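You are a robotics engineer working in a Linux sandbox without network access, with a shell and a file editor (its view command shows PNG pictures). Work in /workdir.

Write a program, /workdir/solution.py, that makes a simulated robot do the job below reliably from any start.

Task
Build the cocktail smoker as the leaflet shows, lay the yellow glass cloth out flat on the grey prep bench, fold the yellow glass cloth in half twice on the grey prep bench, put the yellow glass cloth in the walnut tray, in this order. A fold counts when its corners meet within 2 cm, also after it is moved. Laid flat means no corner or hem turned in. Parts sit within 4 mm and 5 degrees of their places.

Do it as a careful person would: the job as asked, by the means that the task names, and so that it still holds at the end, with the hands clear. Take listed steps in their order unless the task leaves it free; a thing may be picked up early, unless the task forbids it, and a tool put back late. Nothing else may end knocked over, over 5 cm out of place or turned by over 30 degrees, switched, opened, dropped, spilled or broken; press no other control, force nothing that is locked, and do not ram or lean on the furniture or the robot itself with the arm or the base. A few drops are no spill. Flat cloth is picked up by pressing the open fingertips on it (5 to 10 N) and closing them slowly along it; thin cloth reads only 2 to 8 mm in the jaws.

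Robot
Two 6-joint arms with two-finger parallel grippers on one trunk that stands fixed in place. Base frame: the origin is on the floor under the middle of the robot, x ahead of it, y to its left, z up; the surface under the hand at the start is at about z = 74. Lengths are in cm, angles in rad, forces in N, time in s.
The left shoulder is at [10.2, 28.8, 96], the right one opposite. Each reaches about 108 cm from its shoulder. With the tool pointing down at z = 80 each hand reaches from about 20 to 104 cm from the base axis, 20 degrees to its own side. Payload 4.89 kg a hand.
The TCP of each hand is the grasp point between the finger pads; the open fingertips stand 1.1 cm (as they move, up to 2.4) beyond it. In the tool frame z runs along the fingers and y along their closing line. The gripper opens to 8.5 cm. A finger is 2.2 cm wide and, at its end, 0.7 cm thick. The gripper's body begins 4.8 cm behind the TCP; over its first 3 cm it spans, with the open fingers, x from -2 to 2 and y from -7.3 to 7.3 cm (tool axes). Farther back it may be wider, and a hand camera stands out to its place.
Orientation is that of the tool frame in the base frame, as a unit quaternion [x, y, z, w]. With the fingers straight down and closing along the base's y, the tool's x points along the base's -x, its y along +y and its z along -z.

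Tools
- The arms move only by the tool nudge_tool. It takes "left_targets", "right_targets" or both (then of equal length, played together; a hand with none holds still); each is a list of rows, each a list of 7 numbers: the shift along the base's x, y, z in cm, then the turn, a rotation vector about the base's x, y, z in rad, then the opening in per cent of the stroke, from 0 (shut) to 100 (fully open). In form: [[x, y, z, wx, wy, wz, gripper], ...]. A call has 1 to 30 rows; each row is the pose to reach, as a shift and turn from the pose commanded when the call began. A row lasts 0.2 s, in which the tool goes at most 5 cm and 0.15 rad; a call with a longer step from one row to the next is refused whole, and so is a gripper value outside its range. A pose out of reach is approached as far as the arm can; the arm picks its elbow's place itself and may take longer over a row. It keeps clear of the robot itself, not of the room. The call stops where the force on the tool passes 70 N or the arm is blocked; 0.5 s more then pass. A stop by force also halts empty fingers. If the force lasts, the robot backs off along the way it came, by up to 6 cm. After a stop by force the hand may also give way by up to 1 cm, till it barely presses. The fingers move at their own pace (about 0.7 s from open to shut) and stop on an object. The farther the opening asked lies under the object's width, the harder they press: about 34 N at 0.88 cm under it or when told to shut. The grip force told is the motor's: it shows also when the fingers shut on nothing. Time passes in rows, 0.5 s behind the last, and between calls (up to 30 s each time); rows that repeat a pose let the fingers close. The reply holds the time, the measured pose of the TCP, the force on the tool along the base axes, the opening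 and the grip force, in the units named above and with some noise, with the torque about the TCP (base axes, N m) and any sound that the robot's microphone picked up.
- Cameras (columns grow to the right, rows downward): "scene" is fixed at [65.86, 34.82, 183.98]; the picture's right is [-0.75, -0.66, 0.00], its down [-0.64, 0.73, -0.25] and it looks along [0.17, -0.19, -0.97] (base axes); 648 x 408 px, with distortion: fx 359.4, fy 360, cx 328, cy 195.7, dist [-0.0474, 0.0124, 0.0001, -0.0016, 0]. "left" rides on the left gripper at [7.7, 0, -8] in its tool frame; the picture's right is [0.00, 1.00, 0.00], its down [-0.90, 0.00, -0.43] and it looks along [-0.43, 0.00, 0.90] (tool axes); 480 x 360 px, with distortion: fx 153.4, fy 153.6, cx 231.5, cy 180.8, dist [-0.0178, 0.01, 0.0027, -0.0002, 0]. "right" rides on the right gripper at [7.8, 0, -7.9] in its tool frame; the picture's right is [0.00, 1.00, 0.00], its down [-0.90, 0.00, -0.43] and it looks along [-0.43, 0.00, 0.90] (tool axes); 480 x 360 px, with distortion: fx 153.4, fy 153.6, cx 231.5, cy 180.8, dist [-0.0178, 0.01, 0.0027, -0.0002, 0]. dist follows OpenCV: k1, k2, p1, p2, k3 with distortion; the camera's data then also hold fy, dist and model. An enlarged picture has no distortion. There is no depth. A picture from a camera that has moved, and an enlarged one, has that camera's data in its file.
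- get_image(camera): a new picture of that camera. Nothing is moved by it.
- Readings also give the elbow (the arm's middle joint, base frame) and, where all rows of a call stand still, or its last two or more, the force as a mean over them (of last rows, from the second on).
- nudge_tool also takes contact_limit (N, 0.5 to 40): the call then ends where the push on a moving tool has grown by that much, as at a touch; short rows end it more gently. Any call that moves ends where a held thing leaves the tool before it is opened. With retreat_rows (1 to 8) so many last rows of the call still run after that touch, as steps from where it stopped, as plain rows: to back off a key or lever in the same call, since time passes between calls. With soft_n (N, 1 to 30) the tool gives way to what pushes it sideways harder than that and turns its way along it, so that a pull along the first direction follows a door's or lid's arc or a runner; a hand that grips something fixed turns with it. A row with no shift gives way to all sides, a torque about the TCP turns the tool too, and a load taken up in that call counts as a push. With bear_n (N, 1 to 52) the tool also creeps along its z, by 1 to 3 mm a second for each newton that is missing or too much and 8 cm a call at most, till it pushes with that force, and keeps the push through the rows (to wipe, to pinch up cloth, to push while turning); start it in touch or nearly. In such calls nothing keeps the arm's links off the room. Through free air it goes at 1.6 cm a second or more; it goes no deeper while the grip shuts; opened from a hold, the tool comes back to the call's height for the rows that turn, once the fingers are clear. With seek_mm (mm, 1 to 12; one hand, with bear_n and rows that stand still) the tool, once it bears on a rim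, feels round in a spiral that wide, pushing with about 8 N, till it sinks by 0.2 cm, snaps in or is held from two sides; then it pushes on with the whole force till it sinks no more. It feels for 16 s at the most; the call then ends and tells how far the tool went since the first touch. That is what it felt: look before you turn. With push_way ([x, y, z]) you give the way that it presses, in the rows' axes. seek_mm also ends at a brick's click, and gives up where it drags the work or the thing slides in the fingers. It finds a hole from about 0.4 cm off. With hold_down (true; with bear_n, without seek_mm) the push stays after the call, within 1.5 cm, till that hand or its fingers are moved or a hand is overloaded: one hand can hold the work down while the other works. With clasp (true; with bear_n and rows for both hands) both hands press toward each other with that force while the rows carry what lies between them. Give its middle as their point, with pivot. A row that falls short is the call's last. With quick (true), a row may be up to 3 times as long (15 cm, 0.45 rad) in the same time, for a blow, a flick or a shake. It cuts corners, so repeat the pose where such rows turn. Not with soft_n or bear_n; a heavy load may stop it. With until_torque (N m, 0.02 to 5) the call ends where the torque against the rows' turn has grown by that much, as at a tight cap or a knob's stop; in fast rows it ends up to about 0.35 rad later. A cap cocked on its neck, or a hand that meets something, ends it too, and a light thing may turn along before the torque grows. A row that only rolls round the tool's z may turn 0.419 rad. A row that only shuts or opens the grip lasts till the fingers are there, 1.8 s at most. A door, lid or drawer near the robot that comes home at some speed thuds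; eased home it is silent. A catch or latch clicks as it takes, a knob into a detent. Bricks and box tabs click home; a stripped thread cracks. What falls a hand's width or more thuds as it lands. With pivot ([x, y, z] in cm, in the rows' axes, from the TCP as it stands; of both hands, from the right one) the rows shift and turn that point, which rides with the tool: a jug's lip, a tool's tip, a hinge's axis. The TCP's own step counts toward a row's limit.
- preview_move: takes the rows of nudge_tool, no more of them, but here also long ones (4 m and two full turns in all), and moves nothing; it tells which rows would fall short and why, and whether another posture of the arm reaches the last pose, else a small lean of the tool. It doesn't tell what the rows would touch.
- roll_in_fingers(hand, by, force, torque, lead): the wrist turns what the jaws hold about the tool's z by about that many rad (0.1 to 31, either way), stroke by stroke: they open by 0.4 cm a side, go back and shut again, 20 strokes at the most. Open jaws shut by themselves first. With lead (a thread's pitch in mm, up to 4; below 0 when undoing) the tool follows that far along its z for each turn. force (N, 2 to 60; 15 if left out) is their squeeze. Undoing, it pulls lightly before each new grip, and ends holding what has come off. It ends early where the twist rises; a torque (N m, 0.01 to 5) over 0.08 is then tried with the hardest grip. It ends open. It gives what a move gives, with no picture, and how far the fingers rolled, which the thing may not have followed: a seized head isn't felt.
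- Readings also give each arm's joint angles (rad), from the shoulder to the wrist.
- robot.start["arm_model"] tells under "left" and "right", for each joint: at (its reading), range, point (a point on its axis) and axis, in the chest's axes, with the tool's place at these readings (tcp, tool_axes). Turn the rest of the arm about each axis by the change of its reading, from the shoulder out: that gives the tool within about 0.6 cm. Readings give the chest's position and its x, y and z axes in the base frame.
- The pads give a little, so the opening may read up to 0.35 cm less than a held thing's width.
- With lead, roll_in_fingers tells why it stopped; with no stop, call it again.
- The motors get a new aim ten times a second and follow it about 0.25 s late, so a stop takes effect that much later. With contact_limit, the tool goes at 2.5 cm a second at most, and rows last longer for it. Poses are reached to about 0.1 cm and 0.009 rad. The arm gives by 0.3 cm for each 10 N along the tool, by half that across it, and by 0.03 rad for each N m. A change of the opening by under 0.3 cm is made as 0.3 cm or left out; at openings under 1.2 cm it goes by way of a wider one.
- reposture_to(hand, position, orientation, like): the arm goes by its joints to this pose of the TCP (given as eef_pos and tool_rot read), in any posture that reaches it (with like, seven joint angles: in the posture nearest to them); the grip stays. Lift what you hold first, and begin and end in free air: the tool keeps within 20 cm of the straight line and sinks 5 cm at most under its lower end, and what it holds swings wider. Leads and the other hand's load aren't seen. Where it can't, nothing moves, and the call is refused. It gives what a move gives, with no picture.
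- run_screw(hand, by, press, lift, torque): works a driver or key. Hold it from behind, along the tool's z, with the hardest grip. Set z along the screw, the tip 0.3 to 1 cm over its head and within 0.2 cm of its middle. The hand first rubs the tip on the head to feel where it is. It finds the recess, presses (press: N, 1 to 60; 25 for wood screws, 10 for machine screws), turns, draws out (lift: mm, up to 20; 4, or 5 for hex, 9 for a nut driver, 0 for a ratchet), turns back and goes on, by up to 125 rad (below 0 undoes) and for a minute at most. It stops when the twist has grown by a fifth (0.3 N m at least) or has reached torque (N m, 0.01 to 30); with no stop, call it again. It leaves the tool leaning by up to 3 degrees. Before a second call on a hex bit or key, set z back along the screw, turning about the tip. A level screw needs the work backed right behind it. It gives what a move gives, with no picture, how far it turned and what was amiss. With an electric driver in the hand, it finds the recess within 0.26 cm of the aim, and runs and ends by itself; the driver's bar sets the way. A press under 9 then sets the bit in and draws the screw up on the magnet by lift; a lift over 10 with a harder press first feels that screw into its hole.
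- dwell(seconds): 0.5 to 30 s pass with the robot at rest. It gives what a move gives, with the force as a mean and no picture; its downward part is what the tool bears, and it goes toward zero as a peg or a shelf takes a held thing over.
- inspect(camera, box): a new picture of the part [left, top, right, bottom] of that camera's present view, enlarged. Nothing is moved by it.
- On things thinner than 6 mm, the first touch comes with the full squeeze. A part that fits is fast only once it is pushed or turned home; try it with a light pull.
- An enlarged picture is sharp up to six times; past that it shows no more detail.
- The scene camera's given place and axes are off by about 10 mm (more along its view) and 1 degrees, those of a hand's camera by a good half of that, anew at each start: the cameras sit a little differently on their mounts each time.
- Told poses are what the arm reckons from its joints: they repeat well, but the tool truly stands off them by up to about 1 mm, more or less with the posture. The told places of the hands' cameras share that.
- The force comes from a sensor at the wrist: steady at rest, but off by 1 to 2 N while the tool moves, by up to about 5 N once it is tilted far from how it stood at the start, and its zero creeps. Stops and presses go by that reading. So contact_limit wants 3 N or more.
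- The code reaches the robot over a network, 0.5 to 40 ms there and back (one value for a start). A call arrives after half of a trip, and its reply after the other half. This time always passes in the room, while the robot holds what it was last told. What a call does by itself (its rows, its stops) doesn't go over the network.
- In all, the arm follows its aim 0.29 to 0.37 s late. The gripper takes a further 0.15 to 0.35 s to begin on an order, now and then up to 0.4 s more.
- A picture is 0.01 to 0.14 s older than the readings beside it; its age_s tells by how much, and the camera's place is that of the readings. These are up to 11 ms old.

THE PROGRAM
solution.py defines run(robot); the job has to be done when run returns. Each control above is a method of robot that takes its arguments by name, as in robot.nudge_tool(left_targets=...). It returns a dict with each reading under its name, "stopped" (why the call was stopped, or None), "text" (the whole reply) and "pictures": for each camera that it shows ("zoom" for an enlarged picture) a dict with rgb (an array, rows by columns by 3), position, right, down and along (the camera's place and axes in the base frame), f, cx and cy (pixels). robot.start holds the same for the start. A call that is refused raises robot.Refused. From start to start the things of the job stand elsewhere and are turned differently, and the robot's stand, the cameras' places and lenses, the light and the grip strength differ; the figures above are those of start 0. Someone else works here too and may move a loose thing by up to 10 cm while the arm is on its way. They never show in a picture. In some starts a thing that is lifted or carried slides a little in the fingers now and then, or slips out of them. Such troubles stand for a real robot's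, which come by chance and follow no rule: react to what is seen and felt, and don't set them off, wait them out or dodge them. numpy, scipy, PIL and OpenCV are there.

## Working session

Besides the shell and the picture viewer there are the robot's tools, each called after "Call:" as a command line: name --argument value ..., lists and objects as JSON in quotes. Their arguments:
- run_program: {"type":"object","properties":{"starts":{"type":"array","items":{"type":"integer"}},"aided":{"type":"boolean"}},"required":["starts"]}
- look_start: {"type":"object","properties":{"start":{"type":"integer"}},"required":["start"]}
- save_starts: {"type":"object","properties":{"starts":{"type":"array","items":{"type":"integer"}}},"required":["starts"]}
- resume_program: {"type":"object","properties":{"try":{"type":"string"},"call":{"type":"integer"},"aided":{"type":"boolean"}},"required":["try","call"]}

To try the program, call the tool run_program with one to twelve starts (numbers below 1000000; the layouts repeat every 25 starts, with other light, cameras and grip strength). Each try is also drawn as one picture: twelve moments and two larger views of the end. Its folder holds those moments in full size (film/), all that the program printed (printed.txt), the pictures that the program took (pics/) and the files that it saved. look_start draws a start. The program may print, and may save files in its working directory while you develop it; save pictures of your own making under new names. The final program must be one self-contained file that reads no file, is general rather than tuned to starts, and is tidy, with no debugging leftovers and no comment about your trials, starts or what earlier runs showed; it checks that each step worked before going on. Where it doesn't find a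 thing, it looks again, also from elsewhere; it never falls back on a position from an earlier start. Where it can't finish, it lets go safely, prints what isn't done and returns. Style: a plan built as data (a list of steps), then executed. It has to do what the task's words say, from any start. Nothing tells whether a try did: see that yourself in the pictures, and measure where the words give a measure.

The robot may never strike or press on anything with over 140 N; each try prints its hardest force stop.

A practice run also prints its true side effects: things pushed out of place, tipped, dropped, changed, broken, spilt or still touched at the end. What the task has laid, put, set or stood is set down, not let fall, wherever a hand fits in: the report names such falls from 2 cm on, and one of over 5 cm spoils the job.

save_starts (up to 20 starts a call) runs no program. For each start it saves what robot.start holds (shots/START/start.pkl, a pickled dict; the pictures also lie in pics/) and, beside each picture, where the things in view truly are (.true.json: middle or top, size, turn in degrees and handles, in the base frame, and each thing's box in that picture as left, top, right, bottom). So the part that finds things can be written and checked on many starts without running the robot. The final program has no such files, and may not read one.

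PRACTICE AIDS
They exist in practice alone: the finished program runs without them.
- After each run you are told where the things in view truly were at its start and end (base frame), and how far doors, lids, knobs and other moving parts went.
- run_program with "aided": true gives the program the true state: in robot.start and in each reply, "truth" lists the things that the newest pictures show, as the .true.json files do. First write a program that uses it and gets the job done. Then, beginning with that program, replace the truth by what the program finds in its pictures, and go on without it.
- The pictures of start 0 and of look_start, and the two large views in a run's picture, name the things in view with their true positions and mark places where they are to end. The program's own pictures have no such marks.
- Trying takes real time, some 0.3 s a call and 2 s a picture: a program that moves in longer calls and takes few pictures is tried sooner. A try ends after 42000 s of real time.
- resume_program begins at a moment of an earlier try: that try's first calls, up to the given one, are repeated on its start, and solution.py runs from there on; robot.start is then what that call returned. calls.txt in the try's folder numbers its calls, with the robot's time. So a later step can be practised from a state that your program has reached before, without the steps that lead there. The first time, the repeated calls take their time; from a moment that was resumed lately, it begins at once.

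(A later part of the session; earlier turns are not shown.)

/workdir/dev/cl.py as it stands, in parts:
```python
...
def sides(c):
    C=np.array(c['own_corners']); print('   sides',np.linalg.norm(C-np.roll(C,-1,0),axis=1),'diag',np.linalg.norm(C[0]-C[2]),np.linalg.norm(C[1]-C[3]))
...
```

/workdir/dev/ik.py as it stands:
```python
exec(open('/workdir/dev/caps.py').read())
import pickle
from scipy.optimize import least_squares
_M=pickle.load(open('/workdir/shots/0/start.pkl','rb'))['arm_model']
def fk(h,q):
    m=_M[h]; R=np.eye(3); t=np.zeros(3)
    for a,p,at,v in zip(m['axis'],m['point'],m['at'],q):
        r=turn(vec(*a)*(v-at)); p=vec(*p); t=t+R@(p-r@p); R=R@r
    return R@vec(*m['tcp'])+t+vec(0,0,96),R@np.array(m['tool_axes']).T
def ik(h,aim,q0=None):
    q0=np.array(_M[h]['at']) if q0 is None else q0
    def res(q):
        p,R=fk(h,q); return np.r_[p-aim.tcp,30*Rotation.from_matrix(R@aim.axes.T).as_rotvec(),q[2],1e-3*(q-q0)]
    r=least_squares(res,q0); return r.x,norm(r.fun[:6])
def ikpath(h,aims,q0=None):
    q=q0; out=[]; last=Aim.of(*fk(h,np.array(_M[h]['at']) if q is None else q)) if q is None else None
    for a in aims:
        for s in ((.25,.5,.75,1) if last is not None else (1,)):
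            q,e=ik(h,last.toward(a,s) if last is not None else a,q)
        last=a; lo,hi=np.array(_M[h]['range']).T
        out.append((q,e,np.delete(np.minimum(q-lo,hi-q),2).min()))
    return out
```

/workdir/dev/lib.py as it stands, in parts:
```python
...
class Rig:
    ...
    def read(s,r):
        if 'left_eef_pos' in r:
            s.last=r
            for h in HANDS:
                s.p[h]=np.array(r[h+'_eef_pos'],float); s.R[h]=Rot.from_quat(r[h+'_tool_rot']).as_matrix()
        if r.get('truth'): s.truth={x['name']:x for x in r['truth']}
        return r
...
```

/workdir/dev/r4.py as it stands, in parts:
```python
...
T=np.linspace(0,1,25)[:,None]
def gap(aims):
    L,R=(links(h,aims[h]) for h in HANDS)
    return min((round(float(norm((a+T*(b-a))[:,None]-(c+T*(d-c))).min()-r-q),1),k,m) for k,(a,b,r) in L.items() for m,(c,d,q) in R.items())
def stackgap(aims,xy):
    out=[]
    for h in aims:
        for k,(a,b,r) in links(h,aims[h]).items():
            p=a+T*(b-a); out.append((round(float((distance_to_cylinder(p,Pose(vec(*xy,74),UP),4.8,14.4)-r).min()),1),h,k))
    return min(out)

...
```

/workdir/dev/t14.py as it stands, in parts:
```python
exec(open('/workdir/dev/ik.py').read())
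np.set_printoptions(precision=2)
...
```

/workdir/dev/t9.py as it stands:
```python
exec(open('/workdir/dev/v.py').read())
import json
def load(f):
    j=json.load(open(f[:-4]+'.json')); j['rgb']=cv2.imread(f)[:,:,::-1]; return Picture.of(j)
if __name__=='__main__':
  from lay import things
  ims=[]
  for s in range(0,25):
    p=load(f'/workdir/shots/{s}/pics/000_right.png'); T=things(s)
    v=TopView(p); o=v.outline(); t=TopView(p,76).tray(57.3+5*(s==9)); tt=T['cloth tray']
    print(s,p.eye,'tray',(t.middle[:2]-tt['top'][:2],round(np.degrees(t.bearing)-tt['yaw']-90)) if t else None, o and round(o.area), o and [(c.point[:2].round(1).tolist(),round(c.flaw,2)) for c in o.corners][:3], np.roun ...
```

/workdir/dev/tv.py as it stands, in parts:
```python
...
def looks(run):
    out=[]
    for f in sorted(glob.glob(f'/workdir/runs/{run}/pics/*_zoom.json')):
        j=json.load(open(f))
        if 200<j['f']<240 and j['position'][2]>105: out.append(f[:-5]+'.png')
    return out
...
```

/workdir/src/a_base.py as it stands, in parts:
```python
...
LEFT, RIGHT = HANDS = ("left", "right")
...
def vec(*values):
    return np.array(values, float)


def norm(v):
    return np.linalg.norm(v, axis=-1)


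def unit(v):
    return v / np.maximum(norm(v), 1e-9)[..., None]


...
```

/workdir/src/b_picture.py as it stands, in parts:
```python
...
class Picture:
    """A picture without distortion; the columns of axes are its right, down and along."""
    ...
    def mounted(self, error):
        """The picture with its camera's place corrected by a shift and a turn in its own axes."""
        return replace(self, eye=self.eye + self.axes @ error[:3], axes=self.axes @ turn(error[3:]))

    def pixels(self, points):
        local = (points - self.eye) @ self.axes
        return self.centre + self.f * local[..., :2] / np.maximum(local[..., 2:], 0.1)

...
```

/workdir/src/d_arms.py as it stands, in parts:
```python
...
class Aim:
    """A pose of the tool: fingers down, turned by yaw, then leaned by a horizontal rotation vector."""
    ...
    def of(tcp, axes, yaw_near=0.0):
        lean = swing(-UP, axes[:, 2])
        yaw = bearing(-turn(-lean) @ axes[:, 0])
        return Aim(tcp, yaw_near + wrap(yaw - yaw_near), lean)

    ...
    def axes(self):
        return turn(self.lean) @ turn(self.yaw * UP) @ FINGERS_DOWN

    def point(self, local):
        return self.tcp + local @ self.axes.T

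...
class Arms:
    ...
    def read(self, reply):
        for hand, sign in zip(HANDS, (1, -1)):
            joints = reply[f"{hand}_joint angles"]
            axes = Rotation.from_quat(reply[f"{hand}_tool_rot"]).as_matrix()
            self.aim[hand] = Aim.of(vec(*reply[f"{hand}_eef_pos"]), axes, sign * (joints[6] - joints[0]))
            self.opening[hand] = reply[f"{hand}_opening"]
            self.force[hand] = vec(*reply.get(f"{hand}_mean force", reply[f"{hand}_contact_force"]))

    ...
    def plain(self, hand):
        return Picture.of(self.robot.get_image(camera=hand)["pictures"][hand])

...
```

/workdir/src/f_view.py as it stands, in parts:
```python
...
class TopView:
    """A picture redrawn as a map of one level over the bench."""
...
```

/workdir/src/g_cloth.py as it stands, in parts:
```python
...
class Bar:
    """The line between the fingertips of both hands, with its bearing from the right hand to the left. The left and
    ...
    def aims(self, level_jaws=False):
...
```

```bash
cd /workdir && grep -l . runs/0{29,30,31,32}*/pics/*_left.json 2>/dev/null | wc -l; cat > dev/t15.py <<'E'
exec(open('/workdir/dev/ik.py').read())
np.set_printoptions(precision=2)
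s=pickle.load(open('/workdir/shots/0/start.pkl','rb'))
P=Picture.of(s['pictures']['left']); A0=Aim.of(vec(*s['left_eef_pos']),Rotation.from_quat(s['left_tool_rot']).as_matrix())
def cam(aim): return replace(P,eye=aim.point((P.eye-A0.tcp)@A0.axes),axes=aim.axes@A0.axes.T@P.axes)
e=56.8
for sp in (-.3,-.15,0,.15):
  for x,z,r in ((-5,16.5,.45),(3.4,15.5,0),(3.4,15.5,-.2),(0,16.5,0),(-5,16.5,0),(12,10,-.3)):
    b=Bar(vec(e+x,8,74+z),np.pi/2,23.4,vec(-np.pi,0),vec(sp,0),vec(r,r)); c=cam(b.aims()[LEFT])
    print(sp,x,z,r,(c.pixels(np.array([[e+23.4,8+13.5,74],[e+23.4,8-13.5,74]]))-[231,0]).round().tolist())
for y in (-1,5,10,14):
  for sp in ((-.3,0),(-.15,0),(-.15,.15),(0,0),(0,.2)):
    bar=lambda x,z,r:Bar(vec(e+x,y,74+z),np.pi/2,23.4,vec(-np.pi,0),vec(*sp),vec(r,r))
    way=[bar(-3,22,.3),bar(-2.5,7,1.1),bar(-2.5,0,1.1),bar(-5,16.5,.45),bar(3.4,15.5,0),bar(12,10,-.3),bar(21,1.7,-.45)]
    A=[b.aims() for b in way]
    print(y,sp,'gap',min(gap(a) for a in A),'stack',min(stackgap(a,(e+x,y+25.5)) for a in A for x in (8,11)),[np.round(min(x[2] for x in ikpath(h,[a[h] for a in A])),2) for h in HANDS])
E
python3 dev/t15.py; python3 - <<'E'
import json,glob
for f in sorted(glob.glob('/workdir/runs/0[0-4]*/pics/*_left.json'))[-400:]:
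    pass
E
ls runs/042_start17/pics | tr '\n' ' '
```

```text
4
-0.3 -5 16.5 0.45 [[72.0, 168.0], [66.0, 264.0]]
-0.3 3.4 15.5 0 [[111.0, 172.0], [98.0, 303.0]]
-0.3 3.4 15.5 -0.2 [[148.0, 175.0], [128.0, 325.0]]
-0.3 0 16.5 0 [[125.0, 172.0], [111.0, 298.0]]
-0.3 -5 16.5 0 [[152.0, 172.0], [134.0, 298.0]]
-0.3 12 10 -0.3 [[115.0, 179.0], [96.0, 362.0]]
-0.15 -5 16.5 0.45 [[74.0, 152.0], [62.0, 243.0]]
-0.15 3.4 15.5 0 [[114.0, 160.0], [89.0, 278.0]]
-0.15 3.4 15.5 -0.2 [[152.0, 164.0], [114.0, 297.0]]
-0.15 0 16.5 0 [[129.0, 159.0], [101.0, 274.0]]
-0.15 -5 16.5 0 [[156.0, 159.0], [123.0, 274.0]]
-0.15 12 10 -0.3 [[118.0, 172.0], [83.0, 327.0]]
0 -5 16.5 0.45 [[78.0, 135.0], [59.0, 224.0]]
0 3.4 15.5 0 [[119.0, 146.0], [83.0, 257.0]]
0 3.4 15.5 -0.2 [[158.0, 153.0], [104.0, 274.0]]
0 0 16.5 0 [[134.0, 145.0], [94.0, 253.0]]
0 -5 16.5 0 [[163.0, 145.0], [114.0, 253.0]]
0 12 10 -0.3 [[122.0, 165.0], [74.0, 300.0]]
0.15 -5 16.5 0.45 [[83.0, 117.0], [58.0, 206.0]]
0.15 3.4 15.5 0 [[126.0, 133.0], [78.0, 238.0]]
0.15 3.4 15.5 -0.2 [[166.0, 142.0], [97.0, 253.0]]
0.15 0 16.5 0 [[142.0, 131.0], [89.0, 234.0]]
0.15 -5 16.5 0 [[172.0, 131.0], [108.0, 234.0]]
0.15 12 10 -0.3 [[127.0, 158.0], [67.0, 276.0]]
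-1 (-0.3, 0) gap (4.8, 'elbow', 'elbow') stack (7.4, 'left', 'cam') [np.float64(0.37), np.float64(0.41)]
-1 (-0.15, 0) gap (4.9, 'elbow', 'elbow') stack (5.9, 'left', 'cam') [np.float64(0.33), np.float64(0.41)]
-1 (-0.15, 0.15) gap (8.7, 'elbow', 'elbow') stack (5.9, 'left', 'cam') [np.float64(0.33), np.float64(0.28)]
-1 (0, 0) gap (5.8, 'elbow', 'elbow') stack (4.2, 'left', 'cam') [np.float64(0.44), np.float64(0.41)]
-1 (0, 0.2) gap (10.5, 'elbow', 'elbow') stack (4.2, 'left', 'cam') [np.float64(0.44), np.float64(0.24)]
5 (-0.3, 0) gap (2.7, 'elbow', 'elbow') stack (7.4, 'left', 'cam') [np.float64(0.4), np.float64(0.34)]
5 (-0.15, 0) gap (4.9, 'elbow', 'elbow') stack (5.9, 'left', 'cam') [np.float64(0.45), np.float64(0.34)]
5 (-0.15, 0.15) gap (5.9, 'elbow', 'elbow') stack (5.9, 'left', 'cam') [np.float64(0.45), np.float64(0.43)]
5 (0, 0) gap (8.4, 'elbow', 'elbow') stack (4.2, 'left', 'cam') [np.float64(0.3), np.float64(0.34)]
5 (0, 0.2) gap (9.3, 'elbow', 'elbow') stack (4.2, 'left', 'cam') [np.float64(0.3), np.float64(0.39)]
10 (-0.3, 0) gap (6.1, 'elbow', 'elbow') stack (7.4, 'left', 'cam') [np.float64(0.46), np.float64(0.36)]
10 (-0.15, 0) gap (10.0, 'elbow', 'elbow') stack (5.9, 'left', 'cam') [np.float64(0.3), np.float64(0.36)]
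10 (-0.15, 0.15) gap (9.5, 'elbow', 'elbow') stack (5.9, 'left', 'cam') [np.float64(0.3), np.float64(0.32)]
10 (0, 0) gap (15.0, 'w2', 'w2') stack (4.2, 'left', 'cam') [np.float64(0.16), np.float64(0.36)]
10 (0, 0.2) gap (14.4, 'elbow', 'elbow') stack (4.2, 'left', 'cam') [np.float64(0.16), np.float64(0.34)]
14 (-0.3, 0) gap (6.3, 'w3', 'w2') stack (7.4, 'left', 'cam') [np.float64(0.33), np.float64(0.35)]
14 (-0.15, 0) gap (10.6, 'w3', 'w3') stack (5.9, 'left', 'cam') [np.float64(0.18), np.float64(0.35)]
14 (-0.15, 0.15) gap (14.7, 'w2', 'w3') stack (5.9, 'left', 'cam') [np.float64(0.18), np.float64(0.32)]
14 (0, 0) gap (15.0, 'w2', 'w2') stack (4.2, 'left', 'cam') [np.float64(0.06), np.float64(0.35)]
14 (0, 0.2) gap (17.7, 'w3', 'w3') stack (4.2, 'left', 'cam') [np.float64(0.06), np.float64(0.35)]
118_zoom.json 118_zoom.png 119_left.json 119_left.png 120_right.json 120_right.png 121_zoom.json 121_zoom.png 131_zoom.json 131_zoom.png 138_scene.json 138_scene.png 140_scene.json 140_scene.png 141_zoom.json 141_zoom.png 142_zoom.json 142_zoom.png 144_scene.json 144_scene.png 145_zoom.json 145_zoom.png 147_scene.json 147_scene.png 148_zoom.json 148_zoom.png 149_zoom.json 149_zoom.png 153_scene.json 153_scene.png 156_zoom.json 156_zoom.png 
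```

```bash
cd /workdir && cat > dev/t16.py <<'E'
import sys,re
exec(open('/workdir/dev/tv.py').read().split("if __name__")[0])
import pickle
for r in sorted(glob.glob('/workdir/runs/%s_start*'%sys.argv[1])):
    r=r.split('/')[-1]; s=r.split('start')[1]
    mount=pickle.load(open(f'/workdir/dev/mount_{s}.pkl','rb'))[0]
    for i,f in enumerate(looks(r)):
        v=TopView(load(f).mounted(mount)); o=v.outline
        if not o or o.area<930: continue
        T=o.tips; sides=unit(np.roll(T,-1,0)-T)
        inside=np.cross(sides[:,None],o.rim-T[:,None])[...,2].min(0)
        cut=[min(norm(c.point-t) for c in v.corners) for t in T]
        print(r,i,round(o.area/1080,3),'dent %.2f bulge %.2f'%(inside.max(),-inside.min()),'cut',np.round(cut,2),'sides',np.round(norm(np.roll(T,-1,0)-T),1),'diag',np.round(norm(T[:2]-T[2:]),1))
E
python3 dev/t16.py '03[36]'
```

```text
Traceback (most recent call last):
  File "/workdir/dev/t16.py", line 2, in <module>
    exec(open('/workdir/dev/tv.py').read().split("if __name__")[0])
    ~~~~^^^^^^^^^^^^^^^^^^^^^^^^^^^^^^^^^^^^^^^^^^^^^^^^^^^^^^^^^^^
  File "<string>", line 2
    exec(open('/workdir/dev/t9.py').read().split("
                                                 ^
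SyntaxError: unterminated string literal (detected at line 2)
```

```bash
cd /workdir && sed -i '2s/.*/exec(open("\/workdir\/dev\/tv.py").read().rsplit("if __name__",1)[0])/' dev/t16.py && python3 dev/t16.py '03[36]'
```

```text
033_start12 3 0.964 dent 0.40 bulge 0.96 cut [0.41 0.17 0.36 0.28] sides [37.6 26.4 38.7 26.4] diag [46.2 46.6]
033_start12 4 0.979 dent 0.43 bulge 0.55 cut [0.43 0.17 0.31 0.19] sides [38.8 27.  38.3 26.8] diag [47.2 46.7]
033_start13 3 0.95 dent 0.43 bulge 1.32 cut [0.31 0.09 0.26 0.23] sides [35.8 26.3 38.8 26.7] diag [45.7 45.7]
033_start13 4 0.977 dent 0.32 bulge 1.17 cut [0.47 0.6  0.3  0.19] sides [37.9 26.8 38.5 27.1] diag [46.2 47.3]
033_start13 5 0.986 dent 0.28 bulge 0.89 cut [0.48 0.47 0.31 0.27] sides [38.4 26.9 38.5 27.1] diag [46.7 47.2]
033_start14 3 0.948 dent 0.50 bulge 1.15 cut [0.36 0.27 0.3  0.19] sides [36.7 25.5 38.8 26.5] diag [45.7 46. ]
033_start14 4 0.98 dent 0.50 bulge 0.72 cut [0.37 0.25 0.24 0.21] sides [37.7 27.1 38.9 26.5] diag [46.8 46.8]
033_start14 5 0.983 dent 0.42 bulge 0.63 cut [0.41 0.29 0.18 0.2 ] sides [38.4 26.8 38.8 26.9] diag [47.3 46.7]
033_start15 3 0.928 dent 2.04 bulge 1.96 cut [0.14 0.23 0.28 0.13] sides [37.3 24.  38.4 26.5] diag [44.5 46.4]
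033_start15 4 0.984 dent 0.38 bulge 0.78 cut [0.17 0.23 0.32 0.22] sides [38.  27.1 38.9 26.6] diag [46.7 47. ]
033_start16 3 0.95 dent 0.83 bulge 1.30 cut [0.56 0.08 0.29 0.74] sides [36.  26.7 38.9 25.1] diag [45.4 45.6]
033_start16 4 0.981 dent 0.27 bulge 0.78 cut [0.52 0.52 0.36 0.26] sides [38.3 26.8 38.7 26.5] diag [47.  46.7]
033_start16 5 0.986 dent 0.33 bulge 0.77 cut [0.47 0.41 0.34 0.23] sides [38.8 27.1 38.7 26.4] diag [46.8 47.3]
033_start17 3 0.945 dent 0.60 bulge 1.35 cut [0.39 0.16 0.17 0.23] sides [36.3 25.3 39.1 27.1] diag [45.9 45.8]
033_start17 4 0.976 dent 0.66 bulge 1.22 cut [0.35 0.31 0.13 0.26] sides [37.1 27.2 39.1 26.8] diag [46.6 46.8]
033_start17 5 0.979 dent 0.57 bulge 1.08 cut [0.47 0.25 0.22 0.25] sides [37.7 27.1 38.9 26.8] diag [46.9 46.9]
033_start19 3 0.927 dent 1.62 bulge 1.77 cut [0.17 0.42 0.28 0.26] sides [37.  24.8 38.5 26.5] diag [44.6 46.7]
033_start19 4 0.983 dent 0.30 bulge 0.75 cut [0.34 0.27 0.23 0.19] sides [38.  27.  38.8 26.7] diag [46.7 47. ]
036_start11 7 0.961 dent 0.06 bulge 1.07 cut [0.3  0.17 0.83 0.24] sides [36.4 26.4 38.1 26. ] diag [45.1 45.9]
036_start12 4 0.955 dent 0.79 bulge 1.00 cut [0.61 0.43 0.31 0.29] sides [37.8 26.3 38.3 25.7] diag [46.2 46. ]
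036_start12 5 0.966 dent 0.80 bulge 0.84 cut [0.69 0.33 0.2  0.15] sides [37.7 26.7 38.8 25.8] diag [46.6 46.2]
036_start18 3 0.921 dent 1.28 bulge 0.98 cut [0.16 0.19 0.28 0.22] sides [36.2 26.9 37.7 25.1] diag [44.8 45.6]
036_start18 4 0.979 dent 0.23 bulge 0.85 cut [0.39 0.32 0.3  0.28] sides [38.1 27.  38.3 26.4] diag [46.8 46.4]
036_start18 5 0.98 dent 0.23 bulge 0.79 cut [0.49 0.38 0.24 0.14] sides [37.9 27.2 38.7 26.4] diag [47.  46.5]
036_start19 3 0.868 dent 1.05 bulge 1.44 cut [23.45  0.12  0.23  0.19] sides [37.  25.6 37.7 23.3] diag [43.4 45.8]
036_start19 4 0.976 dent 0.14 bulge 0.94 cut [0.3  0.25 0.32 0.16] sides [38.7 26.6 38.5 26. ] diag [46.7 46.7]
036_start7 3 0.962 dent 0.66 bulge 1.12 cut [0.21 0.09 0.15 0.26] sides [36.8 26.6 38.9 26.5] diag [46.5 46. ]
036_start7 4 0.983 dent 0.50 bulge 0.75 cut [0.15 0.15 0.3  0.34] sides [38.5 27.2 38.6 26.7] diag [46.8 47.2]
036_start9 3 0.965 dent 0.29 bulge 1.11 cut [0.15 0.15 0.24 0.12] sides [36.2 26.8 38.8 26.4] diag [45.9 46. ]
036_start9 4 0.988 dent 0.15 bulge 0.70 cut [0.36 0.42 0.3  0.05] sides [38.2 27.  38.6 26.7] diag [46.8 46.8]
```

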